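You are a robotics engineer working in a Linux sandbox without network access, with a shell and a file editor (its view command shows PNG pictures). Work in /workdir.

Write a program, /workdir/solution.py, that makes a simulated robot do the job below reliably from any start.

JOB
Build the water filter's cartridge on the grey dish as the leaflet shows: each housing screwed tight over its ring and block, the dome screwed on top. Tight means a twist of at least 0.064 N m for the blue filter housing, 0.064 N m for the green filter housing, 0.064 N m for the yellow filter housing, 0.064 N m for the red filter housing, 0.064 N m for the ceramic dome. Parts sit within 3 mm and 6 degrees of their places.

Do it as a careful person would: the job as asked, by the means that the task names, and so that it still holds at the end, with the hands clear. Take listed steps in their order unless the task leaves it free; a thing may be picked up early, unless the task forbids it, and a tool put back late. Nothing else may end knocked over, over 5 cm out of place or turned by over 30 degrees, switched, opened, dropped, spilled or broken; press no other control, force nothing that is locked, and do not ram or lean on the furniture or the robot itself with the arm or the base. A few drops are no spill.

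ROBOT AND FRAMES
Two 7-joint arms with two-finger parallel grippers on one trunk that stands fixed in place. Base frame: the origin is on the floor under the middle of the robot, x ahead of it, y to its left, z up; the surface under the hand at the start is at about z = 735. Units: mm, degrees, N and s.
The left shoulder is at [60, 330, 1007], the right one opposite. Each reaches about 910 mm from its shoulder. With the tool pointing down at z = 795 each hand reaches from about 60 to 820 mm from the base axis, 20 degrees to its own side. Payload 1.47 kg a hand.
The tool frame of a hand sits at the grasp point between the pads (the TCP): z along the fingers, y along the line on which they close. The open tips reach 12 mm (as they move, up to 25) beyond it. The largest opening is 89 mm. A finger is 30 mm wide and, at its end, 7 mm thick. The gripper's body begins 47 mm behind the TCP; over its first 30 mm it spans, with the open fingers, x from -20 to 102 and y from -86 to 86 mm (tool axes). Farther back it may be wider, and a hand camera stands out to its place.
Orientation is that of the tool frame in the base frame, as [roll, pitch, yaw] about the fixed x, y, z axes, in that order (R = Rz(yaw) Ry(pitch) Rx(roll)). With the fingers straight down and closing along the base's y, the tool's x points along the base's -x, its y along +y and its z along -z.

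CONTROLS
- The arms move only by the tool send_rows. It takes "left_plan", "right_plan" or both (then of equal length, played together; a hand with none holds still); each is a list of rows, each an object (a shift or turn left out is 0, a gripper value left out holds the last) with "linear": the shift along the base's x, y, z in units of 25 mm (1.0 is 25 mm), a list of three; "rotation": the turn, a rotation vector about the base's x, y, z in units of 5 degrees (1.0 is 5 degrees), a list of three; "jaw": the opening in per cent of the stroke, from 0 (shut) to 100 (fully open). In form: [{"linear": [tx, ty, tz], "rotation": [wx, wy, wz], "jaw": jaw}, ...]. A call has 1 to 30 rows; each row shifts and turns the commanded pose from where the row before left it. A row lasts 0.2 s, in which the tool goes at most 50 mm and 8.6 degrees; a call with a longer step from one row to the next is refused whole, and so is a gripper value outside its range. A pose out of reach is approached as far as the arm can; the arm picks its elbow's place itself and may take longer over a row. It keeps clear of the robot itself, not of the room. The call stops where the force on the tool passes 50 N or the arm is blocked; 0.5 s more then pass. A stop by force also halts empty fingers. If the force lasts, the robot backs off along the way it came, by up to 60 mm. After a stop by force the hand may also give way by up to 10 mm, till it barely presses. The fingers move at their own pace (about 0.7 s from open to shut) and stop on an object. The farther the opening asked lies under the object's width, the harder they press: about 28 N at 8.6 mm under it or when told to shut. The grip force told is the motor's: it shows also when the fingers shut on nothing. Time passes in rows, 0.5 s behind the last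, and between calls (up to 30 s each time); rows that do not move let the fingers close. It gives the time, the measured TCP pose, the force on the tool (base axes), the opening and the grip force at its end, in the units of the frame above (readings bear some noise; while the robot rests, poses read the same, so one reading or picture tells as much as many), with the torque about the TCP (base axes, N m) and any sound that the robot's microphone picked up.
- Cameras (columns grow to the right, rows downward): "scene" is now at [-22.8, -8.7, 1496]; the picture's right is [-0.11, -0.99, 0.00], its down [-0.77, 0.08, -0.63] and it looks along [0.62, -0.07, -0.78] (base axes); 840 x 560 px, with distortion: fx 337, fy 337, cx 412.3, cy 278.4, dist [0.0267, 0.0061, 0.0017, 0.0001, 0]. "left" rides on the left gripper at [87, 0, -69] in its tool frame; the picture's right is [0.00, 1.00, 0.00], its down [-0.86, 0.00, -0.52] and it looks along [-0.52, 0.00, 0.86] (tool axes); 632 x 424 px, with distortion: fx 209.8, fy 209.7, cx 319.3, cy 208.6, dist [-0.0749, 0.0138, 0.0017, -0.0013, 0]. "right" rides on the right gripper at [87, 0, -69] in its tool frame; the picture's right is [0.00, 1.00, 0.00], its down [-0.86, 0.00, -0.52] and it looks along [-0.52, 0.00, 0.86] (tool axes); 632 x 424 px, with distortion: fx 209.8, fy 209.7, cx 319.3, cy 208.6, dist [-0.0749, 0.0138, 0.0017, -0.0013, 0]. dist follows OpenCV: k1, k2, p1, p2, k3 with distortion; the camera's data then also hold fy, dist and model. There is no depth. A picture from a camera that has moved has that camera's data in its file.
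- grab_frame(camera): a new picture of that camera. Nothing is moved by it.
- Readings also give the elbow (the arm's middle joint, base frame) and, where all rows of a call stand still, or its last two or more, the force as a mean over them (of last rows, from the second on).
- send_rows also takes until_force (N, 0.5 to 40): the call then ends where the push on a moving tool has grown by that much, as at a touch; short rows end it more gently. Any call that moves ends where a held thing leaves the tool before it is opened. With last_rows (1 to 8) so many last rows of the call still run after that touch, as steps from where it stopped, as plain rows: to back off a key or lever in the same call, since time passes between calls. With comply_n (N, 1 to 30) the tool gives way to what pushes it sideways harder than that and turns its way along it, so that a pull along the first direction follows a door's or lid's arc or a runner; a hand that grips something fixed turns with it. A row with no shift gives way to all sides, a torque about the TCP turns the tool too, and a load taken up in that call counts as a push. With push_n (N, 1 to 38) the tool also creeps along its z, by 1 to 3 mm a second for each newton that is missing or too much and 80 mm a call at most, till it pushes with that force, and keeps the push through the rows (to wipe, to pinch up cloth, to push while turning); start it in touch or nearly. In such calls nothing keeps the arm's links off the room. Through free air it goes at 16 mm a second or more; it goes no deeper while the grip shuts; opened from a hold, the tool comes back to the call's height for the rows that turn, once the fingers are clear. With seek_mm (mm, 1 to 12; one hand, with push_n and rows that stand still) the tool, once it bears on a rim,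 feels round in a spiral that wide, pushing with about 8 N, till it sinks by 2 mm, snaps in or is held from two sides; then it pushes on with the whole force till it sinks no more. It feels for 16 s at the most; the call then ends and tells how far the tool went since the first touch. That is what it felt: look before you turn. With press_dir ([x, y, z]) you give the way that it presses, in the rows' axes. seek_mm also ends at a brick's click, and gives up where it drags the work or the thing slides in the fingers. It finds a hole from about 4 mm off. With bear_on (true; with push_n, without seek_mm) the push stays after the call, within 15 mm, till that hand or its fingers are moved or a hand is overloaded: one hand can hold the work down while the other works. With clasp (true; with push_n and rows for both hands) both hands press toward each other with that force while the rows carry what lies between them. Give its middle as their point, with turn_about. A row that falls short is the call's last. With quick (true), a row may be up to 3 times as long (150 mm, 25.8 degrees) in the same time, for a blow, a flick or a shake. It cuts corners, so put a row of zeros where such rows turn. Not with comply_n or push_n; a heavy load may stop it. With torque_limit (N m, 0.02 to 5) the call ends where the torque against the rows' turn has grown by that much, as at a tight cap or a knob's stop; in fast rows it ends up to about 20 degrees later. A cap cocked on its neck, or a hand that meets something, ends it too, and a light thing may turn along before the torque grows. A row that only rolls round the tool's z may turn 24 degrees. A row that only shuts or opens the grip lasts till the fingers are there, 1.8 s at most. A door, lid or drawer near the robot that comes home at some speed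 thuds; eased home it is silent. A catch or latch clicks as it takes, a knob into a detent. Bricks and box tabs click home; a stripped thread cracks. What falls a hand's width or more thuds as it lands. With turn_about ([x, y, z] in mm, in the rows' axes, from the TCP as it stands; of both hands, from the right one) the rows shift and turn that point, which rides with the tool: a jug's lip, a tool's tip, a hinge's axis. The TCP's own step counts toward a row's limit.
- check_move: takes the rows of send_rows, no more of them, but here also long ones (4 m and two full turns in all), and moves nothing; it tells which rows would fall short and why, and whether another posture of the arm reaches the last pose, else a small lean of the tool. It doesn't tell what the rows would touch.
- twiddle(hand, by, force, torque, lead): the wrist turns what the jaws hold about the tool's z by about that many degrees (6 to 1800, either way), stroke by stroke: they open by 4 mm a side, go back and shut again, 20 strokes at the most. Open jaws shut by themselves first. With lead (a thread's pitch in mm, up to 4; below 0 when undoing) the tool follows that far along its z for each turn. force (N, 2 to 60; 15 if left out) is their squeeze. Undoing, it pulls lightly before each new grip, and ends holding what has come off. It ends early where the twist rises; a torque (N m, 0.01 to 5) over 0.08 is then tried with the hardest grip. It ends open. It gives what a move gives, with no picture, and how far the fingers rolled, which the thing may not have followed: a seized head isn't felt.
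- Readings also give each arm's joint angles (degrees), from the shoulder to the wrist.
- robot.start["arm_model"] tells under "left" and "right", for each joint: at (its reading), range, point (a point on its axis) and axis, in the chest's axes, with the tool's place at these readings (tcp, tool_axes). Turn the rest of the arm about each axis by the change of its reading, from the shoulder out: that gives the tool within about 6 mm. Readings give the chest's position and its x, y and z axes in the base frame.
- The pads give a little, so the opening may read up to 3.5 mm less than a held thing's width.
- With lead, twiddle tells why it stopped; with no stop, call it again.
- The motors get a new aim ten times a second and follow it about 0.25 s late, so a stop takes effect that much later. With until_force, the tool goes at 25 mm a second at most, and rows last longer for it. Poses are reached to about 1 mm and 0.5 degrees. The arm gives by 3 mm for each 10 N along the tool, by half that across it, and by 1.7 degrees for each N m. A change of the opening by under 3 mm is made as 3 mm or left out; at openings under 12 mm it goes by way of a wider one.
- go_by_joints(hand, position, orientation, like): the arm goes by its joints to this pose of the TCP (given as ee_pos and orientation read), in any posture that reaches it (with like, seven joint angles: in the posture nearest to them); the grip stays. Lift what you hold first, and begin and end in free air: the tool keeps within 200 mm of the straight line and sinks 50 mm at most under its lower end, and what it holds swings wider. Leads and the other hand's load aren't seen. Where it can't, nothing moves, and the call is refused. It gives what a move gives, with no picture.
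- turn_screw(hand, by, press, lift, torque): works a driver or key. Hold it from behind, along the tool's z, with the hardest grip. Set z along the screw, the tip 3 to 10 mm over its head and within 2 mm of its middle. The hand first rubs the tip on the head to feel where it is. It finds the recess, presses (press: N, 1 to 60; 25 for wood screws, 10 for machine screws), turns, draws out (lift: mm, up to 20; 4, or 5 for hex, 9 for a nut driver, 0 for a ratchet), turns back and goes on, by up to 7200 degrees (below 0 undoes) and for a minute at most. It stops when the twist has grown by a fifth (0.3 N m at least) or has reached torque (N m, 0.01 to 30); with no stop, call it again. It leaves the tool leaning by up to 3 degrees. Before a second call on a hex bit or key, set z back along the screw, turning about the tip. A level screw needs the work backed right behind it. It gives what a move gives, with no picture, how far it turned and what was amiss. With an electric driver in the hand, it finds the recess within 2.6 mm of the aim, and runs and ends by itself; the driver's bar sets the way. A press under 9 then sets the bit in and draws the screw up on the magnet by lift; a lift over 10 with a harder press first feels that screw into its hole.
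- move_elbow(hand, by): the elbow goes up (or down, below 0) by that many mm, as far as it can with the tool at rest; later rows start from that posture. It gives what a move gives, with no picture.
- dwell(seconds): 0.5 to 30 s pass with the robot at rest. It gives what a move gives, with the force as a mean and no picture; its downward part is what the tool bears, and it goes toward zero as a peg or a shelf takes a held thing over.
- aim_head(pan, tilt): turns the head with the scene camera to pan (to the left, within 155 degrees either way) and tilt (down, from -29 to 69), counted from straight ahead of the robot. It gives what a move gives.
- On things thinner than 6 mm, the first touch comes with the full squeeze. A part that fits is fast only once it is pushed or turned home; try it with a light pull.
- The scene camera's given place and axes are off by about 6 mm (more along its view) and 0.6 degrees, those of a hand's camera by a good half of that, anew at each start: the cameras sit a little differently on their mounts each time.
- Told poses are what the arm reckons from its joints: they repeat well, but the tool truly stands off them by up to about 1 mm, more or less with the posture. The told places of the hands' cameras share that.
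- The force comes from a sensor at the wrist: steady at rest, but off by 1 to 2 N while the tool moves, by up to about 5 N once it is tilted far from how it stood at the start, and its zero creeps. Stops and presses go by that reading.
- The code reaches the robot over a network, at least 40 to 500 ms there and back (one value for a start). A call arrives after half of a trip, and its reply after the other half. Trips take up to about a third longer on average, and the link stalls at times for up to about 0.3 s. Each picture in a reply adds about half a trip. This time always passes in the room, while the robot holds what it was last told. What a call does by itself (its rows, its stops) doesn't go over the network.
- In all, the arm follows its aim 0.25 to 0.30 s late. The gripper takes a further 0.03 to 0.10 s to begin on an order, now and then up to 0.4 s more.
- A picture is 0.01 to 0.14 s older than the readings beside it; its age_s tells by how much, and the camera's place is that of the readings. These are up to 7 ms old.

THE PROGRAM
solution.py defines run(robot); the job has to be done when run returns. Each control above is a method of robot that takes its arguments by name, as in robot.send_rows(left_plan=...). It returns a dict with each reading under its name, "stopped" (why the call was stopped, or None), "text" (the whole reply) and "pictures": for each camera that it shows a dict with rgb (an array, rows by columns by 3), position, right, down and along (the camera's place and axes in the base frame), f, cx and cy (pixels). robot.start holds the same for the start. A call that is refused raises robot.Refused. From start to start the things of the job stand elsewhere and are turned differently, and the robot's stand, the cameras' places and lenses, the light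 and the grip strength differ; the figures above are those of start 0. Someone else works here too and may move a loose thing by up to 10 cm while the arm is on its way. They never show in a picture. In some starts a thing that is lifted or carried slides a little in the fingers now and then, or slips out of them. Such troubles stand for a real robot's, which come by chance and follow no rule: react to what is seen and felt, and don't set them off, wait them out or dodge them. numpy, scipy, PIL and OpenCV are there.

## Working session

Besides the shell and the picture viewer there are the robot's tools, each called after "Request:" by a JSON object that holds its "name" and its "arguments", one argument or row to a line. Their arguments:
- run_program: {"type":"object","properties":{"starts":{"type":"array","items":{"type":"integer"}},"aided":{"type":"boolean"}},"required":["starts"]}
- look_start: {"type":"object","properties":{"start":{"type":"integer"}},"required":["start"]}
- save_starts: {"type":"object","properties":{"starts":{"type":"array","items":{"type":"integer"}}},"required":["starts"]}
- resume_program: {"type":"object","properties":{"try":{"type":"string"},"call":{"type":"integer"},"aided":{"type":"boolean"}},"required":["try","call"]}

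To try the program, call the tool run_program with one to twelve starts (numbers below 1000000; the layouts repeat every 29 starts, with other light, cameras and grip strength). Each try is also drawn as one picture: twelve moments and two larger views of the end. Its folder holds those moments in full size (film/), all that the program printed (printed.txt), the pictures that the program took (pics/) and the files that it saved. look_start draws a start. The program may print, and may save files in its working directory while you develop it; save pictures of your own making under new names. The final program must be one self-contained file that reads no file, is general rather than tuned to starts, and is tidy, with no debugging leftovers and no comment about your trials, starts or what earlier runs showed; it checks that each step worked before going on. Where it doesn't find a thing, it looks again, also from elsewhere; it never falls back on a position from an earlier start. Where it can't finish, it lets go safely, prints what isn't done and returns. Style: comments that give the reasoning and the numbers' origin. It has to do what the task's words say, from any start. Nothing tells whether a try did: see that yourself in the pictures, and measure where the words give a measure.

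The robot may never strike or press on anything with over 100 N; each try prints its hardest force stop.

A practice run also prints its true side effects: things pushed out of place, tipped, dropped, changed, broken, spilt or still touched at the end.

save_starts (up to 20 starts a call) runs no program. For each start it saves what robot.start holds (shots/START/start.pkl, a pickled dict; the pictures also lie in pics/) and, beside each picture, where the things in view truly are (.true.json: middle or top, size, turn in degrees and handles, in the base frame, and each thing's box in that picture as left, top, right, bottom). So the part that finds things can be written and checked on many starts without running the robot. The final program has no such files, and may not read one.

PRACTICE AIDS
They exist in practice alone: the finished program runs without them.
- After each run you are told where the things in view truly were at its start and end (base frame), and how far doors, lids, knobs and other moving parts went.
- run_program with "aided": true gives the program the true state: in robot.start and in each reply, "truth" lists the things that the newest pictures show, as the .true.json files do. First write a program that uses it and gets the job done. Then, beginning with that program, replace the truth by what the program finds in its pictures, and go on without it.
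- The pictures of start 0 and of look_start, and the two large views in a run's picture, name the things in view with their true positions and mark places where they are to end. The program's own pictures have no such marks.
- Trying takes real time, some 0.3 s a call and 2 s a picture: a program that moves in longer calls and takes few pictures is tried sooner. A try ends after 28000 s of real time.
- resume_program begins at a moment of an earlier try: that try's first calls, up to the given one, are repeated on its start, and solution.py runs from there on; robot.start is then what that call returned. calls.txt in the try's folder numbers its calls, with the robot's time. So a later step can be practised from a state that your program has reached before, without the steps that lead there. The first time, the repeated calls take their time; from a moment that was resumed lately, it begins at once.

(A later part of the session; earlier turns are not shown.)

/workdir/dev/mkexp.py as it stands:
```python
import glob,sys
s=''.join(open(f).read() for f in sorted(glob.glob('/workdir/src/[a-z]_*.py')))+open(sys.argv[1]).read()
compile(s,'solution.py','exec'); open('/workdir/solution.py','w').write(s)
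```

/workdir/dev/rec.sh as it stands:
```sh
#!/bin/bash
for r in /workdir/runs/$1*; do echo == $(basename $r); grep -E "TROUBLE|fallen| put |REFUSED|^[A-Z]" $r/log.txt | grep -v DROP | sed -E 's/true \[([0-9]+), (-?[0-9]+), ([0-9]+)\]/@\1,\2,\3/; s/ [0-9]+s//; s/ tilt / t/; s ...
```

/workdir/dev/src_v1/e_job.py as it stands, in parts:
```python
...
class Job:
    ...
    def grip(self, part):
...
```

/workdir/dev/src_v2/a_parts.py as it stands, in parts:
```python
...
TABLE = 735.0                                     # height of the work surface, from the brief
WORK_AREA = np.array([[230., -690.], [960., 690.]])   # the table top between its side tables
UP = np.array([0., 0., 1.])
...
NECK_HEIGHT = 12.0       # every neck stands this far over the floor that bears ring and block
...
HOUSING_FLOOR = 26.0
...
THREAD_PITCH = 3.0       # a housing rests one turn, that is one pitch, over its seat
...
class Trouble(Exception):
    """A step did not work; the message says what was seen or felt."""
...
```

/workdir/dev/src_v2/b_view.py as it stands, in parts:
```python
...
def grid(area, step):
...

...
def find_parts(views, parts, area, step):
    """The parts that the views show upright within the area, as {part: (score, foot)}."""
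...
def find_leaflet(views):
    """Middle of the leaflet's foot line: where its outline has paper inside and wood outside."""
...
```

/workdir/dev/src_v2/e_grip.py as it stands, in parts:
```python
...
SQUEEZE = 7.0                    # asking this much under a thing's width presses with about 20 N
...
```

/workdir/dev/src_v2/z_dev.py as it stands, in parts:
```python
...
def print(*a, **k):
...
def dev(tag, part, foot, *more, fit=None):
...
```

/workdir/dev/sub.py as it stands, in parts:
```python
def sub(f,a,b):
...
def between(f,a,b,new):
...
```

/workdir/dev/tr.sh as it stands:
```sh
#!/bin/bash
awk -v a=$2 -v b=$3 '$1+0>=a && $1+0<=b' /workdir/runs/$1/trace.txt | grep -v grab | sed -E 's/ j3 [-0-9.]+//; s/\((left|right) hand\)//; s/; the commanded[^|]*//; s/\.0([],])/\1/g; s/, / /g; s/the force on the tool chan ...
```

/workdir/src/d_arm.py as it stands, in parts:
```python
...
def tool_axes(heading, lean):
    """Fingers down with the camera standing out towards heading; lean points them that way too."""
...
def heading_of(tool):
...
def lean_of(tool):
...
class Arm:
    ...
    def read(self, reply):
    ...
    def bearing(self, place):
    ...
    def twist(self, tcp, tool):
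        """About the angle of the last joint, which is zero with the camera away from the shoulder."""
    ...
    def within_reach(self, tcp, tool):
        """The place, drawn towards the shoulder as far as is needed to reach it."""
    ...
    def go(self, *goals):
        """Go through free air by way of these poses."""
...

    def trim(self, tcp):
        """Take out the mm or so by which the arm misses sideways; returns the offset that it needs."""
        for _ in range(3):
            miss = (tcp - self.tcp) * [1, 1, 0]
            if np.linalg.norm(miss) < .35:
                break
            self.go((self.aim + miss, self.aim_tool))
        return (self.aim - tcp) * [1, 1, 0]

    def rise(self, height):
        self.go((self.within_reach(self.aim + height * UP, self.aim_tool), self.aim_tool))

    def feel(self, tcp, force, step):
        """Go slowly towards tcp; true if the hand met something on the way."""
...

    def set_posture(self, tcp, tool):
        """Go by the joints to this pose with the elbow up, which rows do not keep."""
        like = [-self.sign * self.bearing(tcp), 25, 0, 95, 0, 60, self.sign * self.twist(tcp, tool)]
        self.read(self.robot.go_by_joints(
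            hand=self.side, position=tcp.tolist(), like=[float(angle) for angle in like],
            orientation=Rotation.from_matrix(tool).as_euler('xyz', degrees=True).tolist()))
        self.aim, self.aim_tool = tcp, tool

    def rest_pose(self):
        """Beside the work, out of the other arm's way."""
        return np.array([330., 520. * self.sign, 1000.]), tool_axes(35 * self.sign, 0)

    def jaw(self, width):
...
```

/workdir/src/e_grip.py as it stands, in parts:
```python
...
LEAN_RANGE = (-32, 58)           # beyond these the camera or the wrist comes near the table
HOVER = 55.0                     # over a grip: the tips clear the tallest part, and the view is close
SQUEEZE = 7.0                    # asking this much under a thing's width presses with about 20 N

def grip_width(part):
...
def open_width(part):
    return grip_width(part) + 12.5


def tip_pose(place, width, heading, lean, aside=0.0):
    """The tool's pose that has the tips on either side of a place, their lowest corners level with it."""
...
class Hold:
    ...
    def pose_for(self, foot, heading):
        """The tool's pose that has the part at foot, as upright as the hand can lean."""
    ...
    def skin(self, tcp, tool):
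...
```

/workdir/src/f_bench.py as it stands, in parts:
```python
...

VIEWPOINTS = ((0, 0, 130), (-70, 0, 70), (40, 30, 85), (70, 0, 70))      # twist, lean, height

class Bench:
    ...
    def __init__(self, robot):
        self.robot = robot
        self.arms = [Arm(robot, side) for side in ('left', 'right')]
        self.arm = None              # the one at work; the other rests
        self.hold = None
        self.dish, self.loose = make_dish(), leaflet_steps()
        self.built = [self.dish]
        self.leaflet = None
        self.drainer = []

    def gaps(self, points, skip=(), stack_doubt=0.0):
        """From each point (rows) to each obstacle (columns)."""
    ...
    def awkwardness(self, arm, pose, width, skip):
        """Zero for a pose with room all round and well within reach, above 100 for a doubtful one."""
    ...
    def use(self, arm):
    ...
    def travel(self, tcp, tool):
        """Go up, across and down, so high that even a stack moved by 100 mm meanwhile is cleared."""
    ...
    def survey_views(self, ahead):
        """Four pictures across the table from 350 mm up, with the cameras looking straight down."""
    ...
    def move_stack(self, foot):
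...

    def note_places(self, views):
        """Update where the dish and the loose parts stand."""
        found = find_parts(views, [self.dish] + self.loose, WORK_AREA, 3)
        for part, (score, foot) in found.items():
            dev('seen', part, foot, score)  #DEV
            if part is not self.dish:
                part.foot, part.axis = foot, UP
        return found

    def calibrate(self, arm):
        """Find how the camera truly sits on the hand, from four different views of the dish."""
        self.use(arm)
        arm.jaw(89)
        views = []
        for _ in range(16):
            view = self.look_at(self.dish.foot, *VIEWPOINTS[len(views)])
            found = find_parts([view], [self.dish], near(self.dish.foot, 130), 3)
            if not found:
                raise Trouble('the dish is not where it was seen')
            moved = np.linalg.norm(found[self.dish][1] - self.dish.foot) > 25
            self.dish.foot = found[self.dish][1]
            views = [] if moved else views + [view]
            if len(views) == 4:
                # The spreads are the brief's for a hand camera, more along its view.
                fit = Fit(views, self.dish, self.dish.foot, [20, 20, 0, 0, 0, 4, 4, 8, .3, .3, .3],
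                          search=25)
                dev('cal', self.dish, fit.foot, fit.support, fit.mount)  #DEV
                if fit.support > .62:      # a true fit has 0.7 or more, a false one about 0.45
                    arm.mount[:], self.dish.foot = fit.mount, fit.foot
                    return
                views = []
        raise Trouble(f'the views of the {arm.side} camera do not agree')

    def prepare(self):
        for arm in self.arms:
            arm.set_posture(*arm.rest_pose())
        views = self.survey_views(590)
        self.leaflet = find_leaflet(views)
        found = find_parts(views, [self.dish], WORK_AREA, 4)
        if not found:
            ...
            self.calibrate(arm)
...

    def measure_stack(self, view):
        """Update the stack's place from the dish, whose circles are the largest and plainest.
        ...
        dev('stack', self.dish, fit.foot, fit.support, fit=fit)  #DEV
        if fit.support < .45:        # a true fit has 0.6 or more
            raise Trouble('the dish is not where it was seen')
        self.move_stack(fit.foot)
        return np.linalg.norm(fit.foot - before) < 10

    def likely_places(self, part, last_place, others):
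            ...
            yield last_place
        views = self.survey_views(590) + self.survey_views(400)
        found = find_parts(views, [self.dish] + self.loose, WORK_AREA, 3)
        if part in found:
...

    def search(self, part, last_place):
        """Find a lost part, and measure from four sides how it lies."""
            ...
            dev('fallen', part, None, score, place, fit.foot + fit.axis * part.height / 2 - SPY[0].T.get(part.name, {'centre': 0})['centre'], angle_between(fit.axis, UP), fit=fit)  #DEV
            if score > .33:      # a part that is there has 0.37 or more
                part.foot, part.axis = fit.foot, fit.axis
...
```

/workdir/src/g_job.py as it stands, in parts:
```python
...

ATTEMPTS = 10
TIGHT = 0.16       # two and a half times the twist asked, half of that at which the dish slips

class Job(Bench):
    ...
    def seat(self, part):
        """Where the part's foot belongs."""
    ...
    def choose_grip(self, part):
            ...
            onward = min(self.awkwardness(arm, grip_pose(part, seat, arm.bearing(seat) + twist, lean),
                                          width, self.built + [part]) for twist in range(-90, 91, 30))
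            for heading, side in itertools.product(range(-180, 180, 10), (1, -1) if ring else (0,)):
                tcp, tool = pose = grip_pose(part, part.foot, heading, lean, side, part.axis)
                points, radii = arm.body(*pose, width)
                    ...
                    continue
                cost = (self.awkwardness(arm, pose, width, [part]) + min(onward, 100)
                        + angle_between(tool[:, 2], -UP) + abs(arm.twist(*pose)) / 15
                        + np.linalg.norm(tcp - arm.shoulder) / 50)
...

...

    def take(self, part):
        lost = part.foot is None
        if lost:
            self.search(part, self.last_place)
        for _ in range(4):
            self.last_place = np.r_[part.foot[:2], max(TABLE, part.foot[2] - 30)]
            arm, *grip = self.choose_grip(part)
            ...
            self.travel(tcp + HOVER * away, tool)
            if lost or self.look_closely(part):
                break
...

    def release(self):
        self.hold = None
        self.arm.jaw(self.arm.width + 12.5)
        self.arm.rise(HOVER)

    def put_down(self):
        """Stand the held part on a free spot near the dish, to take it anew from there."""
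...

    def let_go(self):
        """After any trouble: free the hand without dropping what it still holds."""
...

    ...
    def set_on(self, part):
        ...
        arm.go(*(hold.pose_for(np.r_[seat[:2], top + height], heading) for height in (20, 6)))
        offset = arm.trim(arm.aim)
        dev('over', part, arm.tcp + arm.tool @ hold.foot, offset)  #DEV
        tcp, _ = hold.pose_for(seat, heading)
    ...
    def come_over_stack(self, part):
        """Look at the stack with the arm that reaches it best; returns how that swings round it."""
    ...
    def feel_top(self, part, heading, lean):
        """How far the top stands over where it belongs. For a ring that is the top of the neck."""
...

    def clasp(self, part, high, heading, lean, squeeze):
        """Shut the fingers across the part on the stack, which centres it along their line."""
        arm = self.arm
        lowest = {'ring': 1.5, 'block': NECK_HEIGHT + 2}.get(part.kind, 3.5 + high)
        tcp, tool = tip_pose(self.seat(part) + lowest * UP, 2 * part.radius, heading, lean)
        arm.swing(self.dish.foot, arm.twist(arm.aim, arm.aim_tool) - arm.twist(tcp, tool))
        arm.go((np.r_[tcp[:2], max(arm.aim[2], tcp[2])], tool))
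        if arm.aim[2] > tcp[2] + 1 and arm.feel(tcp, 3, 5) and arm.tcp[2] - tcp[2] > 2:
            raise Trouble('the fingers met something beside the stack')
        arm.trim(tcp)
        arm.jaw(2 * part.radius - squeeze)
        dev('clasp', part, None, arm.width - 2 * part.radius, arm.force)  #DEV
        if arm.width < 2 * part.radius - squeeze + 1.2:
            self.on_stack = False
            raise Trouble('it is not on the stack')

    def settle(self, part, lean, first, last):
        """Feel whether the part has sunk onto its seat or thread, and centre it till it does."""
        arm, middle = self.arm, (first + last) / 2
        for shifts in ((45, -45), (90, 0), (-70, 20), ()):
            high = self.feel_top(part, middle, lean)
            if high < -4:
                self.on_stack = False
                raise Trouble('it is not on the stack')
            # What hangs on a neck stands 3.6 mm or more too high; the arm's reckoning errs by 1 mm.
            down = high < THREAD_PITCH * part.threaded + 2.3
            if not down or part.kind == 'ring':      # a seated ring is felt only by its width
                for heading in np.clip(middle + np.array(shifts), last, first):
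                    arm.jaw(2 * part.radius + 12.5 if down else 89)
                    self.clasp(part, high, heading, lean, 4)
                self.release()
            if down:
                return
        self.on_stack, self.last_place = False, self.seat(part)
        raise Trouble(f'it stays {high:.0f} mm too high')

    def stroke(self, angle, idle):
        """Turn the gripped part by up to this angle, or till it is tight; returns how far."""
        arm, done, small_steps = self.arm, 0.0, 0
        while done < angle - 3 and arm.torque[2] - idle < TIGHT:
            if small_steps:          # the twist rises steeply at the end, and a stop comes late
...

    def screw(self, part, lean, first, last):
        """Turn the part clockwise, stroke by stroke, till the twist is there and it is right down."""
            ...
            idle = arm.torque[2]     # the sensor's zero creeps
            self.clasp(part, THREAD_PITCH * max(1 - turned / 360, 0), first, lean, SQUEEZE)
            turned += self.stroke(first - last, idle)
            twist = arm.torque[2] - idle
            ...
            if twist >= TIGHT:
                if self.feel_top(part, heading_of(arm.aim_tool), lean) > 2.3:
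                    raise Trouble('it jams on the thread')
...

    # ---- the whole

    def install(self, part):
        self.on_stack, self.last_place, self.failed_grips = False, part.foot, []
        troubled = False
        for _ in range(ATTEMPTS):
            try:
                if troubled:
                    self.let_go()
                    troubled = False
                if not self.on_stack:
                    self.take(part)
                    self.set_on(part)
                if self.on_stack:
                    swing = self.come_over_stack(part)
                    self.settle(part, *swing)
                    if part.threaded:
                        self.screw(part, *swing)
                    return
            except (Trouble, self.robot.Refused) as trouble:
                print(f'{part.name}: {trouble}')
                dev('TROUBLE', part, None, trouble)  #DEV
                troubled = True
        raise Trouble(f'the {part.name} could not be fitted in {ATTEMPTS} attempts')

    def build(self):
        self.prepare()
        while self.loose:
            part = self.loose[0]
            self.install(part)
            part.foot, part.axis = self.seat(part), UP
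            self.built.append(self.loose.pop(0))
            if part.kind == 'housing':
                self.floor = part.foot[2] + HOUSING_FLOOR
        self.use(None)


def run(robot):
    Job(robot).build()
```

```bash
cd /workdir && cat > /tmp/e2.py <<'E'
exec(open('/workdir/dev/sub.py').read())
between('d_arm.py','    def set_posture','    def rest_pose','''    def set_posture(self, tcp, tool):
        """Go by the joints to this pose with the elbow up, which rows do not keep."""
        like = [-self.sign * self.bearing(tcp), 25, 0, 95, 0, 60, self.sign * self.twist(tcp, tool)]
        try:
            self.read(self.robot.go_by_joints(
                hand=self.side, position=tcp.tolist(), like=[float(angle) for angle in like],
                orientation=Rotation.from_matrix(tool).as_euler('xyz', degrees=True).tolist()))
            self.aim, self.aim_tool = tcp, tool
        except self.robot.Refused:
            self.go((tcp, tool))

''')
sub('f_bench.py','''        self.leaflet = None
''','''        self.dish_lost = False
        self.leaflet = None
''')
between('f_bench.py','    def note_places','    def calibrate','''    def find_dish(self):
        """Look over the table till the dish shows; returns the views."""
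        views = []
        for ahead in SURVEY_LINES:
            views += self.survey_views(ahead)
            found = find_parts(views, [self.dish], WORK_AREA, 4)
            if found:
                self.move_stack(found[self.dish][1])
                self.dish_lost = False
                return views
        raise Trouble('no dish in sight')

''')
between('f_bench.py','    def prepare','    def measure_stack','''    def survey(self):
        """Set the cameras right and note where everything stands."""
        views = self.find_dish()
        self.leaflet = find_leaflet(views)
        for arm in reversed(self.arms):
            self.calibrate(arm)
        self.leaflet = find_leaflet(views)       # the views share the mounts, now set right
        dev('leaflet', None, self.leaflet)  #DEV
        found = find_parts(views, [self.dish] + self.loose, WORK_AREA, 3)
        for part in self.loose:
            _, part.foot = found.get(part, (0, None))
            dev('seen', part, part.foot, _)  #DEV
        self.drainer = [part.foot[:2] + (0, shift) for part in self.loose for shift in (-22, 22)
                        if part.kind == 'ring' and part.foot is not None]
        return True

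''')
sub('f_bench.py','''        if fit.support < .45:        # a true fit has 0.6 or more
''','''        if fit.support < .45:        # a true fit has 0.6 or more
            self.dish_lost = True
''')
sub('f_bench.py','''        views = self.survey_views(590) + self.survey_views(400)
''','''        views = [view for ahead in SURVEY_LINES for view in self.survey_views(ahead)]
''')
sub('f_bench.py','''VIEWPOINTS = (''','''SURVEY_LINES = (590, 400)        # over the middle of the table, then over its near edge
VIEWPOINTS = (''')
sub('f_bench.py','''score > .33:      # a part that is there has 0.37 or more''','''score > .28:      # a true fit has 0.35 or more''')
between('g_job.py','    # ---- the whole',None,'''    # ---- the whole

    def install(self, part):
        """Carry on with a part from where it is; false if it had to be put down for a new grip."""
        if not self.on_stack:
            self.take(part)
            self.set_on(part)
        if self.on_stack:
            swing = self.come_over_stack(part)
            self.settle(part, *swing)
            if part.threaded:
                self.screw(part, *swing)
        return self.on_stack

    def persist(self, name, step, *arguments):
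        """Repeat a step till it is done; after any trouble it begins with a free hand."""
        troubled = False
        for _ in range(ATTEMPTS):
            try:
                if troubled:
                    self.let_go()
                    troubled = False
                if self.dish_lost:
                    self.find_dish()
                if step(*arguments):
                    return
            except (Trouble, self.robot.Refused) as trouble:
                print(f'{name}: {trouble}')
                dev('TROUBLE', arguments[0] if arguments else None, None, trouble)  #DEV
                troubled = True
        raise Trouble(f'{ATTEMPTS} attempts at the {name} failed')

    def build(self):
        for arm in reversed(self.arms):
            self.use(arm)
            arm.set_posture(*arm.rest_pose())
        self.persist('survey', self.survey)
        while self.loose:
            part = self.loose[0]
            self.on_stack, self.last_place, self.failed_grips = False, part.foot, []
            self.persist(part.name, self.install, part)
            part.foot, part.axis = self.seat(part), UP
            self.built.append(self.loose.pop(0))
            if part.kind == 'housing':
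                self.floor = part.foot[2] + HOUSING_FLOOR
        self.use(None)

    def give_up(self):
        """Put down whatever is still held, and take the hand away from the work."""
        for _ in range(3):
            try:
                self.let_go()
                self.use(None)
                return
            except (Trouble, self.robot.Refused) as trouble:
                print(f'The hand is not clear yet: {trouble}')


def run(robot):
    job = Job(robot)
    try:
        job.build()
    except (Trouble, robot.Refused) as trouble:
        print(f'Giving up: {trouble}')
        job.give_up()
    if job.loose:
        print('Not fitted:', ', '.join(part.name for part in job.loose))
    else:
        print('The cartridge is built.')
''')
E
python3 /tmp/e2.py; python3 dev/build.py; cat dev/x4.py | head -60
```

```text
1477 lines

def run(robot):
    robot = Spy(robot); job = Job(robot); job.prepare()
    rng = np.random.default_rng(int(abs(job.dish.foot[0] * 100)))
    out = []
    order = list(job.loose)
    for i, part in enumerate(order):
        try:
            job.take(part)
            arm, hold = job.arm, job.hold
            h = arm.bearing(job.dish.foot) + 45; top = 763 + 31.35 * (i // 3) + (13 if part.threaded else 0)
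            goal = hold.pose_for(np.r_[job.dish.foot[:2], top + 25], h)
            if part.kind != 'ring':
                arm.rise(30); arm.go((arm.within_reach(arm.aim, tool_axes(h, 62)), tool_axes(h, 62))); goal = (goal[0] + 30 * UP, arm.aim_tool)
            arm.rise(max(goal[0][2] - arm.aim[2] - 15, 0))
            poses = arm.path((arm.aim, arm.aim_tool), goal, 20); k = rng.integers(min(len(poses), 28))
            rows = []
            for j, (tcp, tool) in enumerate(poses[:k + 2]):
                rows.append({'linear': ((tcp - arm.aim) / 25).tolist(), 'rotation': (rotation_vector(tool @ arm.aim_tool.T) / 5).tolist()}); arm.aim, arm.aim_tool = tcp, tool
                if j == k: rows[-1]['jaw'] = min((arm.width + 10) / .89, 100)
            arm.send(rows); lost = hold.place(arm.tcp, arm.tool)[0]; job.hold = None; arm.aim, arm.aim_tool = arm.tcp, arm.tool
            arm.jaw(89); arm.rise(60); robot.grab_frame(camera='scene'); arm.look()
            t = robot.T[part.name]; c = np.array(t['centre'])
            print(part.name[:12], 'fall', int(lost[2] - TABLE), 'ran', int(np.linalg.norm((c - lost)[:2])), 'z', t['foot_top_z'], 'tilt', t['tilt'], 'fromdish', int(np.linalg.norm((c - job.dish.foot)[:2])), file=robot.log)
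            job.loose.remove(part)
            if c[2] > 730:
                place = np.r_[c[:2] + rng.uniform(-25, 25, 2), TABLE + 35]
                job.use(min(job.arms, key=lambda a: np.linalg.norm(place - a.shoulder))); job.arm.jaw(89)
                pics = []
                for vp in VIEWPOINTS:
                    job.look_at(place, *vp); pics.append(robot.pic)
                out.append((part.name, place, pics))
                ghost = make_block('ghost', 32, (0, 1, 0)); ghost.foot = np.r_[c[:2], t['foot_top_z'][1] - 25]; job.loose.append(ghost)
        except (Trouble, robot.Refused) as e:
            print(part.name, e, file=robot.log); job.let_go()
    pics = []
    for ahead in (590., 400.):
        n = robot.n; job.survey_views(ahead); pics.append((n, robot.n))
    pickle.dump((out, pics, {a.side: a.mount for a in job.arms}), open('drops.pkl', 'wb'))
```

```bash
cd /workdir && cat > dev/x7.py <<'E'
DROP = 1e-9
TUMBLED = set()
_set_on = Job.set_on
def set_on(self, part):
    if part.kind != 'ring' and part.name not in TUMBLED and RNG.random() < .75:
        TUMBLED.add(part.name); arm = self.arm; h = heading_of(arm.aim_tool); lean = RNG.uniform(45, 62)
        arm.rise(RNG.uniform(10, 40)); tool = tool_axes(arm.bearing(arm.aim), lean)
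        self.travel(arm.within_reach(arm.aim, tool), tool)
        arm.jaw(arm.width + 10); arm.jaw(grip_width(part) - SQUEEZE)
        raise Trouble('DROP')
    _set_on(self, part)
Job.set_on = set_on
E
python3 dev/mkexp.py dev/x7.py
```

```text
(no output)
```

Request:
{"name": "run_program", "arguments": {
  "starts": [3,12,17],
  "aided": true
}}

```text
start 3: the program ran to its end; ended at 2452 s after 1259 calls; force stops 0; side effects: none; picture: runs/034_start3/film.png
truly, at the start (base frame, mm): filter dish middle [601.0, -34.0, 749.0], turned -94.0 degrees; blue sealing ring middle [729.0, -255.0, 751.0], turned -90.0 degrees; mineral stone block middle [621.0, -341.0, 747.0], turned 94.0 degrees; green sealing ring middle [729.0, -80.0, 751.0], turned -90.0 degrees; coral sand block middle [483.0, -267.0, 747.0], turned -35.0 degrees; yellow sealing ring middle [729.0, -340.0, 751.0], turned -90.0 degrees; carbon block middle [462.0, -150.0, 747.0], turned 63.0 degrees; red sealing ring middle [729.0, -165.0, 751.0], turned -90.0 degrees; resin block middle [405.0, -262.0, 747.0], turned 93.0 degrees; blue filter housing middle [425.0, -20.0, 754.0], turned -115.0 degrees; green filter housing middle [377.0, 267.0, 754.0], turned 151.0 degrees; yellow filter housing middle [542.0, 384.0, 754.0], turned 53.0 degrees; red filter housing middle [524.0, 197.0, 754.0], turned 8.0 degrees; ceramic dome middle [603.0, -188.0, 756.0], turned -111.0 degrees; wooden drainer middle [729.0, -210.0, 742.0], turned -90.0 degrees
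truly, at the end (base frame, mm): filter dish middle [601.0, -32.0, 749.0], turned -93.0 degrees; blue sealing ring middle [602.0, -32.0, 753.0], turned -71.0 degrees; mineral stone block middle [601.0, -33.0, 763.0], turned 35.0 degrees; green sealing ring middle [600.0, -33.0, 785.0], turned -91.0 degrees; coral sand block middle [483.0, -267.0, 747.0], turned -35.0 degrees; yellow sealing ring middle [739.0, -334.0, 751.0], turned -82.0 degrees; carbon block middle [462.0, -150.0, 747.0], turned 63.0 degrees; red sealing ring middle [729.0, -164.0, 751.0], turned -90.0 degrees; resin block middle [405.0, -262.0, 747.0], turned 93.0 degrees; blue filter housing middle [601.0, -32.0, 775.0], turned 69.0 degrees; green filter housing middle [377.0, 267.0, 754.0], turned 151.0 degrees; yellow filter housing middle [542.0, 384.0, 754.0], turned 53.0 degrees; red filter housing middle [524.0, 197.0, 754.0], turned 8.0 degrees; ceramic dome middle [603.0, -188.0, 756.0], turned -111.0 degrees

start 12: the program ran to its end; ended at 2319 s after 1152 calls; force stops 0; side effects: none; picture: runs/034_start12/film.png
truly, at the start (base frame, mm): filter dish middle [584.0, 80.0, 749.0], turned -90.0 degrees; blue sealing ring middle [725.0, -180.0, 751.0], turned -90.0 degrees; mineral stone block middle [447.0, 199.0, 747.0], turned -155.0 degrees; green sealing ring middle [725.0, -5.0, 751.0], turned -90.0 degrees; coral sand block middle [582.0, -342.0, 747.0], turned 155.0 degrees; yellow sealing ring middle [726.0, -265.0, 751.0], turned -90.0 degrees; carbon block middle [556.0, -184.0, 747.0], turned 85.0 degrees; red sealing ring middle [725.0, -90.0, 751.0], turned -90.0 degrees; resin block middle [584.0, -74.0, 747.0], turned 162.0 degrees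; blue filter housing middle [516.0, 334.0, 754.0], turned 154.0 degrees; green filter housing middle [539.0, 218.0, 754.0], turned -160.0 degrees; yellow filter housing middle [673.0, 379.0, 754.0], turned -77.0 degrees; red filter housing middle [665.0, 245.0, 754.0], turned 74.0 degrees; ceramic dome middle [435.0, 80.0, 756.0], turned -54.0 degrees; wooden drainer middle [725.0, -135.0, 742.0], turned -90.0 degrees; leaflet middle [877.0, 25.0, 868.0], turned -90.0 degrees
truly, at the end (base frame, mm): filter dish middle [584.0, 80.0, 749.0], turned -90.0 degrees; blue sealing ring middle [584.0, 81.0, 753.0], turned -71.0 degrees; mineral stone block middle [585.0, 79.0, 763.0], turned 106.0 degrees; green sealing ring middle [585.0, 81.0, 785.0], turned -70.0 degrees; yellow sealing ring middle [585.0, 81.0, 816.0], turned -33.0 degrees; carbon block middle [585.0, 80.0, 826.0], turned -161.0 degrees; red sealing ring middle [585.0, 81.0, 847.0], turned -87.0 degrees; blue filter housing middle [584.0, 80.0, 775.0], turned -92.0 degrees; green filter housing middle [584.0, 80.0, 806.0], turned -123.0 degrees; yellow filter housing middle [584.0, 80.0, 838.0], turned 27.0 degrees; red filter housing middle [584.0, 80.0, 869.0], turned 58.0 degrees; ceramic dome middle [584.0, 80.0, 897.0], turned -99.0 degrees

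start 17: the program ran to its end; ended at 2358 s after 1141 calls; force stops 0; side effects: none; picture: runs/034_start17/film.png
truly, at the start (base frame, mm): filter dish middle [422.0, 61.0, 749.0], turned 71.0 degrees; blue sealing ring middle [699.0, -145.0, 751.0], turned -89.0 degrees; mineral stone block middle [599.0, -199.0, 747.0], turned 11.0 degrees; green sealing ring middle [697.0, 30.0, 751.0], turned -89.0 degrees; coral sand block middle [553.0, -314.0, 747.0], turned 19.0 degrees; yellow sealing ring middle [701.0, -230.0, 751.0], turned -89.0 degrees; carbon block middle [454.0, -238.0, 747.0], turned 151.0 degrees; red sealing ring middle [698.0, -55.0, 751.0], turned -89.0 degrees; resin block middle [533.0, -148.0, 747.0], turned -172.0 degrees; blue filter housing middle [601.0, 260.0, 754.0], turned 169.0 degrees; green filter housing middle [588.0, 119.0, 754.0], turned 103.0 degrees; yellow filter housing middle [478.0, 361.0, 754.0], turned 173.0 degrees; red filter housing middle [703.0, 236.0, 754.0], turned -145.0 degrees; ceramic dome middle [567.0, -80.0, 756.0], turned -117.0 degrees; wooden drainer middle [699.0, -100.0, 742.0], turned -89.0 degrees; leaflet middle [889.0, 22.0, 868.0], turned -91.0 degrees
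truly, at the end (base frame, mm): filter dish middle [422.0, 61.0, 749.0], turned 71.0 degrees; blue sealing ring middle [422.0, 61.0, 753.0], turned -84.0 degrees; mineral stone block middle [422.0, 61.0, 763.0], turned 62.0 degrees; green sealing ring middle [421.0, 61.0, 785.0], turned -70.0 degrees; coral sand block middle [422.0, 62.0, 795.0], turned 61.0 degrees; yellow sealing ring middle [421.0, 61.0, 816.0], turned -84.0 degrees; carbon block middle [422.0, 62.0, 826.0], turned 175.0 degrees; red sealing ring middle [422.0, 62.0, 847.0], turned -92.0 degrees; resin block middle [421.0, 61.0, 857.0], turned 148.0 degrees; blue filter housing middle [422.0, 61.0, 775.0], turned 98.0 degrees; green filter housing middle [422.0, 61.0, 806.0], turned -174.0 degrees; yellow filter housing middle [422.0, 61.0, 838.0], turned 135.0 degrees; red filter housing middle [411.0, 203.0, 758.0], turned 164.0 degrees; ceramic dome middle [567.0, -80.0, 756.0], turned -117.0 degrees
```

```bash
cd /workdir; dev/rec.sh 034 | cut -c1-110
```

```text
== 034_start12
138 mineral block @478,291,735 t180 0.35 [0.10 0.27 -0.23] 0.00
190 blue housing @454,353,735 t180 0.58 [1.3 -0.0 -0.6] 180.00
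201 put blue housing @498,-110,731 t158 err [0.1 -1.0 -0.0]
218 blue housing @503,-102,735 t180 0.56 [0.4 0.1 -0.9] 180.00
228 put blue housing @491,-55,723 t90 err [0.6 -0.8 0.0]
241 blue housing @491,-55,723 t90 0.42 [-0.22 0.30 -0.55] 90.26
252 put blue housing @473,-47,735 t0 err [0.3 0.2 1.0]
395 coral block @677,-314,733 t168 0.60 [0.5 0.8 -0.0] 13.62
451 green housing @404,177,730 t90 0.22 [10.6 -4.8 10.2] 39.52
503 green housing @404,177,730 t90 0.37 [-0.5 -0.3 -1.9] 90.30
517 put green housing @472,-46,735 t0 err [0.2 0.2 1.0]
655 carbon block @653,-128,735 t180 0.69 [0.07 0.48 -0.04] 0.00
712 yellow housing @584,355,735 t180 0.43 [1.5 0.5 0.0] 180.00
723 put yellow housing @457,148,735 t180 err [-0.3 -1.0 0.0]
741 yellow housing @457,149,735 t180 0.55 [0.6 -0.1 -0.6] 180.00
756 put yellow housing @497,202,725 t90 err [1.0 0.1 0.0]
778 yellow housing @497,202,725 t90 0.41 [-0.0 0.1 -1.6] 90.79
789 put yellow housing @479,196,735 t0 err [-0.1 -0.3 1.0]
1015 ceramic dome @305,220,724 t98 0.21 [29.9 -18.7 30.8] 30.33
1073 ceramic dome @305,220,724 t98 0.51 [0.19 -0.56 0.26] 95.43
1083 put ceramic dome @444,146,735 t0 err [-0.1 -0.3 1.0]
== 034_start17
125 mineral block @617,-198,735 t0 0.44 [-0.1 1.0 -0.0] 2.45
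131 !! mineral block @464,-42,735 t0 the right arm was stopped: the held thing left the tool
147 mineral block @464,-42,735 t0 0.43 [-0.1 0.8 -0.3] 2.56
201 blue housing @512,266,735 t180 0.58 [0.2 -0.5 -0.9] 180.00
211 put blue housing @426,202,733 t90 err [0.5 -0.9 -0.0]
227 blue housing @426,202,733 t90 0.46 [-0.5 -0.1 -1.2] 90.70
238 put blue housing @423,212,735 t0 err [0.1 -0.3 1.0]
377 coral block @598,-298,735 t0 0.61 [-0.17 -0.10 0.23] 0.00
432 green housing @519,147,735 t180 0.51 [-0.8 0.1 -1.0] 180.00
437 !! green housing @464,180,735 t180 the fingers shut to 47.5 mm
453 green housing @464,180,735 t180 0.52 [0.1 0.0 -0.9] 180.00
464 put green housing @453,165,735 t176 err [0.5 -0.9 -0.0]
480 green housing @453,164,735 t180 0.57 [-0.59 -0.05 -0.58] 180.00
491 put green housing @430,203,729 t90 err [0.5 -0.9 0.0]
504 green housing @430,203,729 t90 0.41 [-0.8 -0.0 -1.6] 91.06
515 put green housing @426,210,735 t0 err [0.1 -0.3 1.0]
782 resin block @585,-130,734 t90 0.52 [-0.50 0.42 -0.23] 90.43
792 put resin block @401,219,735 t0 err [0.3 0.1 0.9]
854 red housing @619,256,735 t180 0.54 [0.1 -0.9 -0.0] 180.00
865 put red housing @414,202,726 t90 err [-0.3 -1.0 0.0]
883 red housing @414,202,726 t90 0.45 [-0.4 -0.2 -1.1] 90.66
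896 put red housing @414,203,727 t90 err [-0.3 -1.0 -0.0]
917 red housing @414,203,727 t90 0.45 [-0.4 -0.4 -1.4] 90.52
930 put red housing @415,202,726 t90 err [-0.3 -1.0 0.0]
951 red housing @415,202,726 t90 0.45 [-0.3 -0.1 -0.9] 90.78
964 put red housing @416,202,726 t90 err [-0.3 -1.0 -0.0]
985 red housing @416,202,726 t90 0.45 [-0.2 -0.4 -1.1] 90.83
998 put red housing @413,203,727 t90 err [-0.3 -1.0 0.0]
1019 red housing @413,203,727 t90 0.45 [-0.4 -0.4 -1.1] 90.69
1032 put red housing @411,202,729 t90 err [-0.3 -1.0 0.0]
1053 red housing @411,202,729 t90 0.44 [-0.3 0.3 -1.4] 90.74
1066 put red housing @420,200,726 t90 err [-0.3 -1.0 0.0]
1087 red housing @420,200,726 t90 0.45 [0.3 -0.3 -1.4] 90.70
1100 put red housing @414,203,727 t90 err [-0.3 -1.0 0.0]
1121 red housing @414,203,727 t90 0.45 [-0.5 -0.6 -1.3] 90.65
1134 put red housing @411,203,729 t90 err [-0.3 -1.0 -0.0]
== 034_start3
128 mineral block @710,-383,737 t158 0.41 [-0.1 1.4 -0.1] 21.56
179 blue housing @368,-69,735 t180 0.51 [-0.0 0.5 -0.9] 180.00
193 put blue housing @473,26,735 t90 err [0.8 -0.6 0.0]
206 blue housing @473,26,735 t90 0.48 [-0.6 -0.0 -1.3] 90.98
217 put blue housing @457,41,735 t0 err [0.2 -0.2 1.0]
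324 !! green ring @601,-33,782 t0 it is not on the stack
344 green ring @601,-33,782 t0 0.24 [-2.1 1.8 -1.9] 17.97
402 green ring @601,-33,782 t0 0.11 [244.8 149.5 -14.5] 85.42
416 green ring @601,-33,782 t0 0.08 [-120.1 -234.5 -45.5] 12.08
429 green ring @601,-33,782 t0 0.27 [-0.5 0.2 -1.3] 0.00
429 !! green ring @601,-33,782 t0 it is not in sight
448 green ring @601,-33,782 t0 0.24 [-2.4 1.1 -4.3] 14.19
504 green ring @601,-33,782 t0 0.04 [366.7 202.0 -25.2] 47.39
519 green ring @601,-33,782 t0 0.09 [246.8 163.7 -20.5] 93.60
536 green ring @601,-33,782 t0 0.30 [0.5 0.1 -1.7] 3.95
539 !! green ring @601,-33,782 t0 the fingers met something on the way down
555 green ring @601,-33,782 t0 0.26 [-0.8 0.7 0.1] 0.00
609 green ring @601,-33,782 t0 0.08 [240.8 162.8 -17.5] 95.37
623 green ring @601,-33,782 t0 0.08 [428.6 -85.5 -41.9] 6.10
639 green ring @601,-33,782 t0 0.31 [0.24 -0.19 -0.39] 0.00
643 !! green ring @601,-33,782 t0 the fingers shut to 8.0 mm
660 green ring @601,-33,782 t0 0.25 [-0.4 0.6 -1.6] 8.96
717 green ring @601,-33,782 t0 0.10 [246.5 161.8 -20.6] 91.81
734 green ring @601,-33,782 t0 0.29 [0.2 -0.1 -0.6] 0.00
739 !! green ring @601,-33,782 t0 the fingers shut to 7.6 mm
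762 green ring @600,-33,782 t0 0.27 [-0.14 0.48 -0.18] 0.00
819 green ring @600,-33,782 t0 0.10 [247.3 163.7 -21.2] 93.92
836 green ring @600,-33,782 t0 0.29 [-0.7 0.6 -1.8] 0.00
840 !! green ring @600,-33,782 t0 the fingers met something on the way down
860 green ring @600,-33,782 t0 0.27 [-0.20 0.59 -0.13] 0.00
917 green ring @600,-33,782 t0 0.10 [249.6 160.5 -20.1] 96.25
930 green ring @600,-33,782 t0 0.09 [241.4 195.1 -19.2] 93.36
947 green ring @600,-33,782 t0 0.32 [0.5 -1.0 0.1] 0.00
951 !! green ring @601,-33,782 t0 the fingers shut to 7.6 mm
967 green ring @601,-33,782 t0 0.26 [-0.7 0.8 -0.4] 0.25
1021 green ring @601,-33,782 t0 0.09 [247.8 160.7 -20.1] 93.01
1034 green ring @601,-33,782 t0 0.10 [241.3 195.3 -18.2] 92.11
1051 green ring @601,-33,782 t0 0.26 [-3.4 1.4 -5.6] 3.12
1051 !! green ring @601,-33,782 t0 it is not in sight
1067 green ring @601,-33,782 t0 0.27 [-0.9 0.9 0.2] 1.70
1121 green ring @601,-33,782 t0 0.09 [248.1 163.0 -21.6] 94.98
1138 green ring @601,-33,782 t0 0.30 [0.03 -0.56 0.06] 0.00
1143 !! green ring @600,-33,782 t1 the fingers shut to 7.1 mm
1164 green ring @600,-33,782 t0 0.27 [-0.2 0.7 0.1] 0.00
1220 green ring @600,-33,782 t0 0.10 [247.1 161.2 -21.2] 91.54
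1234 green ring @600,-33,782 t0 0.07 [3.2 -154.6 -36.8] 37.77
1247 green ring @600,-33,782 t0 0.31 [0.4 -1.1 0.1] 0.00
1254 !! green ring @600,-33,782 t0 the fingers shut to 7.6 mm
```

```bash
cd /workdir && grep -E "green ring|stack" runs/034_start3/log.txt | sed -n 1,22p | cut -c1-150; dev/tr.sh 034_start3 312 328 260; dev/tr.sh 034_start12 198 202 330;  dev/tr.sh 034_start12 720 724 330
```

```text
57 93s seen green ring true [729, -80, 749] tilt 0 err [-1.4 0.2 0.0] 0.71
71 149s stack filter dish true [601, -34, 735] tilt 0 err [-0.2 -1.3 0.0] 0.68
82 162s stack filter dish true [601, -34, 735] tilt 0 err [-0.4 -1.4 0.0] 0.72
136 246s stack filter dish true [601, -34, 735] tilt 0 err [-1.5 -1.4 0.0] 0.65
148 262s stack filter dish true [601, -34, 735] tilt 0 err [-0.2 -1.3 0.0] 0.72
227 418s stack filter dish true [601, -34, 735] tilt 0 err [-0.37 0.49 0.00] 0.61
236 431s stack filter dish true [600, -33, 735] tilt 0 err [0.49 0.55 0.00] 0.76
276 502s grip green ring true [729, -80, 749] tilt 0 49.62 right [0, 33, 1]
287 523s close green ring true [729, -80, 749] tilt 0 err [-0.4 -1.5 0.0] 0.62 0.80
294 533s stack filter dish true [600, -33, 735] tilt 0 err [-0.1 -0.6 0.0] 0.70
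294 533s expect green ring true [601, -34, 818] tilt 2 err [-0.07 -0.13 0.33]
294 533s held green ring true [601, -34, 818] tilt 2 err [-0.6 -0.5 0.4] 0.73 [-1.4 0.1]
298 537s over green ring true [600, -33, 800] tilt 1 err [-0.9 -0.4 -0.7] [-0.9 -0.5 0.0]
299 539s touch green ring true [600, -32, 796] tilt 1 err [-0.1 -0.1 -0.7] [-0.0 0.6 12.9]
305 545s stack filter dish true [600, -33, 735] tilt 0 err [0.16 -0.56 0.00] 0.77
309 553s top green ring true [600, -34, 782] tilt 0 0.09
317 564s clasp green ring true [600, -34, 782] tilt 0 -0.80 [0.10 0.00 -0.20]
324 573s clasp green ring true [601, -33, 782] tilt 0 -5.60 [-1.3 -1.9 4.2]
324 573s TROUBLE green ring true [601, -33, 782] tilt 0 it is not on the stack
344 598s fallen green ring true [601, -33, 782] tilt 0 0.24 [600.0 -32.4 735.0] [-2.1 1.8 -1.9] 17.97
402 720s fallen green ring true [601, -33, 782] tilt 0 0.11 [946.0 234.0 735.0] [244.8 149.5 -14.5] 85.42
416 749s fallen green ring true [601, -33, 782] tilt 0 0.08 [486.0 -238.0 735.0] [-120.1 -234.5 -45.5] 12.08
312 1 r 557.1 [600.4 -32.4 838.6] [179.8 -0.1 73.7] F [-0.1 -0.4 -0.1] T 0.0 w 68.9 0.0 
313 7 r 559.9 [600.4 -32.8 806.7] [179.8 -0.1 73.7] F [0 -0.2 0] T -0.01 w 68.9 0.0 
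314 1 r 560.8 [600.5 -31.9 806.5] [179.8 -0.1 73.7] F [-0.2 -0.5 -0.1] T -0.01 w 68.9 0.0 
315 1 r 561.6 [599.6 -32.9 806.6] [179.8 -0.1 73.7] F [-0.2 -0.2 -0.1] T -0.01 w 68.9 0.0 
316 1 r 562.5 [599.5 -31.9 806.6] [179.8 -0.1 73.7] F [-0.1 -0.2 -0.3] T -0.01 w 68.9 0.0 
317 1 r 564.0 [599.8 -31.9 807] [179.8 -0.1 73.7] F [0.1 0 -0.2] T 0.0 w 55.2 10.5 
318 1 r 565.1 [599.7 -32 806.9] [179.8 -0.1 73.7] F [-0.1 -0.2 -0.5] T 0.0 w 68.5 0.0 
319 12 r 568.3 [601.1 -31 806.7] [-179.8 0.1 -15.9] F [-0.1 -0.2 0.1] T 0.0 w 68.5 0.1 
320 1 r 569.1 [601 -32.3 806.4] [-179.8 0.2 -15.8] F [-0.2 -0.2 0.1] T -0.01 w 68.5 0.1 
321 1 r 569.9 [599.7 -32.1 806.7] [-179.8 0.2 -15.8] F [-0.1 -0.2 0.1] T -0.01 w 68.5 0.0 
322 1 r 570.8 [599.8 -33.3 806.7] [-179.8 0.2 -15.8] F [-0.2 -0.2 0] T -0.02 w 68.5 0.1 
323 1 r 571.6 [599.8 -32 806.6] [-179.8 0.2 -15.8] F [-0.1 -0.2 -0.1] T -0.01 w 68.5 0.1 
324 1 r 572.9 [600.7 -32.6 809.8] [180 -0.1 -16.2] F [-1.3 -1.9 4.2] T 0.01 w 50.4 1.3 
325 3 r 574.1 [600.7 -32.6 809.8] [180 -0.1 -16.2] F [-1.1 -1.8 4] T 0.01 w 50.4 0.3 
326 1 r 575.6 [600.5 -32.5 809.6] [179.9 0 -16.1] F [-0.3 0 -0.4] T 0.0 w 63.2 0.2 
327 2 r 576.6 [599.2 -32.4 861.3] [180 0 -16.1] F [-0.3 0 -0.4] T 0.0 w 63.2 0.2 
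328 1 r 577.4 [601.5 -31.9 865] [180 -0.1 -16.1] F [0 -0.2 -0.2] T 0.0 w 63.2 0.1 
198 1 l 396.8 [479.6 -38.8 828.7] [179.6 -57.9 -86.1] F [-0.9 -1.1 -2.2] T 0.12 w 59.5 27.6  | blue filter ho [481 -59 819] tilt 90 inhand [2.5 -0.2 22.3]
199 20 l 401.6 [479.6 -38.3 774.4] [179.5 -57.8 -86] F [-0.8 -1 -1.5] T 0.11 w 59.5 26.9 stopped in row 20 : touch| blue filter ho [481 -58 765] tilt 90 inhand [2.6 -0.2 21.7]
200 1 l 402.9 [479.6 -38.3 774.4] [179.6 -57.8 -86] F [-0.8 -1 -1.9] T 0.11 w 72.0 0.1  | blue filter ho [487 -58 765] tilt 90 inhand [2.8 -6.2 22]
201 2 l 404.1 [478.8 -38.6 829.1] [179.5 -57.7 -86] F [-1.1 -1.2 -1.8] T 0.14 w 72.0 0.0  | blue filter ho [498 -110 763] tilt 158 inhand [-17.1 -15.0 96.5]
202 18 l 409.4 [330 519.2 999.3] [179.7 0.1 34.9] F [-0.1 0 0.1] T -0.01 w 72.0 0.0  | blue filter ho [503 -102 754] tilt 180 inhand [-213.1 607.2 248.9]
720 3 l 1444.7 [479.5 203.1 824.2] [179.4 -58 -106.7] F [-0.1 -2.4 -2.1] T -0.09 w 49.7 27.2  | yellow filter  [473 182 813] tilt 90 inhand [2.2 -0.1 24.7]
721 20 l 1449.5 [480.4 203.5 770.4] [179.4 -58 -106.8] F [0 -2.2 -1.7] T -0.1 w 49.7 27.6 stopped in row 20 : touch| yellow filter  [474 182 760] tilt 90 inhand [3.1 -0.3 24.5]
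722 1 l 1450.9 [480.2 203.3 770.4] [179.4 -58 -106.7] F [-0.2 -2.5 -1.9] T -0.1 w 61.9 0.0  | yellow filter  [471 183 760] tilt 90 inhand [2.9 2.7 24.3]
723 2 l 1452.2 [479.7 203.1 825.6] [-180 -57.9 -107.2] F [0 -2.4 -2] T -0.12 w 61.9 0.0  | yellow filter  [457 148 754] tilt 180 inhand [-29.1 5.4 88.3]
724 1 l 1453.8 [479.7 203.2 825.2] [-180 -57.9 -107.2] F [-0.1 -2.4 -2.2] T -0.1 w 88.9 0.0 
```

```bash
cd /workdir && cat > /tmp/e3.py <<'E'
exec(open('/workdir/dev/sub.py').read())
between('d_arm.py','    def trim','    def rise','''    def trim(self, tcp):
        """Take out the mm or so by which the arm misses; returns the offset that this needs."""
        for _ in range(3):
            if np.abs(tcp - self.tcp).max() < .35:
                break
            self.go((self.aim + .7 * (tcp - self.tcp), self.aim_tool))     # short moves overshoot
        return self.aim - tcp

''')
sub('g_job.py','offset = arm.trim(arm.aim)\n','offset = arm.trim(arm.aim) * [1, 1, 0]\n')
between('g_job.py','    def clasp','    def stroke','''    def clasp(self, part, high, heading, lean, squeeze):
        """Shut the fingers across the part on the stack, which centres it along their line.
        Returns whether they felt it."""
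        arm = self.arm
        # The tips must be under a ring's middle, or they ride over it, yet clear of the floor.
        lowest = {'ring': .8 + high * (high < TOO_HIGH), 'block': NECK_HEIGHT + 2}
        place = self.seat(part) + lowest.get(part.kind, 3.5 + high) * UP
        tcp, tool = tip_pose(place, 2 * part.radius, heading, lean)
        arm.swing(self.dish.foot, arm.twist(arm.aim, arm.aim_tool) - arm.twist(tcp, tool))
        arm.go((np.r_[tcp[:2], max(arm.aim[2], tcp[2])], tool))
        if arm.aim[2] > tcp[2] + 3 and arm.feel(tcp, 3, 5) and arm.tcp[2] - tcp[2] > 2:
            raise Trouble('the fingers met something beside the stack')
        arm.trim(tcp)
        arm.jaw(2 * part.radius - squeeze)
        dev('clasp', part, None, arm.width - 2 * part.radius, arm.force, arm.tcp - tcp)  #DEV
        return arm.width > 2 * part.radius - squeeze + 1.2

    def not_on_stack(self):
        self.on_stack = False
        return Trouble('it is not on the stack')

    def settle(self, part, lean, first, last):
        """Feel whether the part has sunk onto its seat or thread, and centre it till it does."""
        arm, middle = self.arm, (first + last) / 2
        for shifts in ((45, -45), (90, 0), (-70, 20), (45, -45)):
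            high = self.feel_top(part, middle, lean)
            if high < -4:
                raise self.not_on_stack()
            down = high < THREAD_PITCH * part.threaded + TOO_HIGH
            if not down or part.kind == 'ring':      # a seated ring is felt only by its width
                felt = False
                for heading in np.clip(middle + np.array(shifts), last, first):
                    arm.jaw(2 * part.radius + CLEARANCE if down else 89)
                    felt |= self.clasp(part, high, heading, lean, 4)
                self.release()
                if not felt:
                    raise self.not_on_stack()
            if down:
                return
        self.on_stack, self.last_place = False, self.seat(part)
        raise Trouble(f'it stays {high:.0f} mm too high')

''')
sub('g_job.py','''            self.clasp(part, THREAD_PITCH * max(1 - turned / 360, 0), first, lean, SQUEEZE)
''','''            if not self.clasp(part, THREAD_PITCH * max(1 - turned / 360, 0), first, lean, SQUEEZE):
                raise Trouble('the fingers missed it')
''')
sub('g_job.py','lean) > 2.3:','lean) > TOO_HIGH:')
sub('g_job.py','''ATTEMPTS = 10
''','''ATTEMPTS = 12      # at one part; setting a fallen one upright takes up to three of them
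TOO_HIGH = 2.3     # the arm's reckoning errs by 1 mm; what hangs on a neck is 3.6 mm up or more
''')
sub('e_grip.py','''SQUEEZE = 7.0''','''CLEARANCE = 12.5                 # open fingers are this much wider than the thing between them
SQUEEZE = 7.0''')
sub('e_grip.py','grip_width(part) + 12.5','grip_width(part) + CLEARANCE')
sub('g_job.py','''    def release(self):
        self.hold = None
        self.arm.jaw(self.arm.width + 12.5)
''','''    def release(self, clearance=CLEARANCE):
        self.hold = None
        self.arm.jaw(self.arm.width + clearance)
''')
between('g_job.py','    def put_down','    def let_go','''    def free_spot(self):
        """The tool's pose that has the held part on the table near the dish, with room for this
        grip and for the next, which may lean the other way."""
        arm, hold = self.arm, self.hold
        spots = grid(np.array([[380., -360.], [700., 360.]]), 20).reshape(-1, 2)
        spots = np.column_stack([spots, np.full(len(spots), TABLE)])
        costs = (np.linalg.norm(spots - self.dish.foot, axis=1) / 10
                 + np.maximum(85 - self.gaps(spots - 200 * UP).min(1), 0))     # half a hand's width
        options = []
        for index, twist in itertools.product(np.argsort(costs)[:400], range(-90, 91, 45)):
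            heading = arm.bearing(spots[index]) + twist
            tcp, tool = hold.pose_for(spots[index], heading)
            tcp = tcp + (TABLE - hold.skin(tcp, tool)[:, 2].min()) * UP
            cost = sum(self.awkwardness(arm, (tcp, axes), open_width(hold.part), ())
                       for axes in (tool, tool_axes(heading, sum(LEAN_RANGE) - lean_of(tool))))
            options.append((costs[index] + cost, tcp, tool))
        return min(options, key=lambda option: option[0])[1:]

    def put_down(self):
        """Put the held part on the table, as upright as may be, to take it anew from there."""
        arm, hold, part = self.arm, self.hold, self.hold.part
        tcp, tool = self.free_spot()
        self.travel(tcp + HOVER * UP, tool)
        arm.feel(tcp - 5 * UP, 3, 3)
        foot, axis = hold.place(arm.tcp, arm.tool)
        self.last_place = np.r_[foot[:2], TABLE]
        if axis[2] > .85:        # from up to 30 degrees it rocks back onto its foot
            part.foot, part.axis = self.last_place, UP
            self.release()
        else:                    # on its side it rolls a little, and a touch would tip it over
            self.release(3 * CLEARANCE)
        dev('put', part, foot, axis)  #DEV

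''')
sub('g_job.py','''                                          width, self.built + [part]) for twist in range(-90, 91, 30))
''','''                                          width, self.built + [part]) for twist in range(-90, 91, 30))
            onward = min(onward, 100) + 100 * (abs(lean) > 90)       # 100 for each further grip
''')
sub('g_job.py','+ min(onward, 100)\n                        +','+ onward\n                        +')
sub('g_job.py','''        lost = part.foot is None
        if lost:
            self.search(part, self.last_place)
        for _ in range(4):
''','''        for _ in range(4):
''')
sub('g_job.py','def take(self, part):\n','def take(self, part, measured):\n')
sub('g_job.py','if lost or self.look_closely','if measured or self.look_closely')
sub('g_job.py','''        if not self.on_stack:
            self.take(part)
''','''        lost = not self.on_stack and part.foot is None
        if lost:
            self.search(part, self.last_place)
            self.on_stack = np.linalg.norm(part.foot - self.seat(part)) < TOO_HIGH
        if self.on_stack:
            part.foot = None
        else:
            self.take(part, measured=lost)
''')
E
python3 /tmp/e3.py; python3 dev/mkexp.py dev/x7.py; python3 - <<'E'
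import re,glob,numpy as np
# how short moves behave
for f in glob.glob('/workdir/runs/034_start3/log.txt'):
    print([l.split()[-1] for l in open(f) if ' top ' in l])
E
```

```text
['0.12', '0.21', '2.96', '0.16', '0.09']
```

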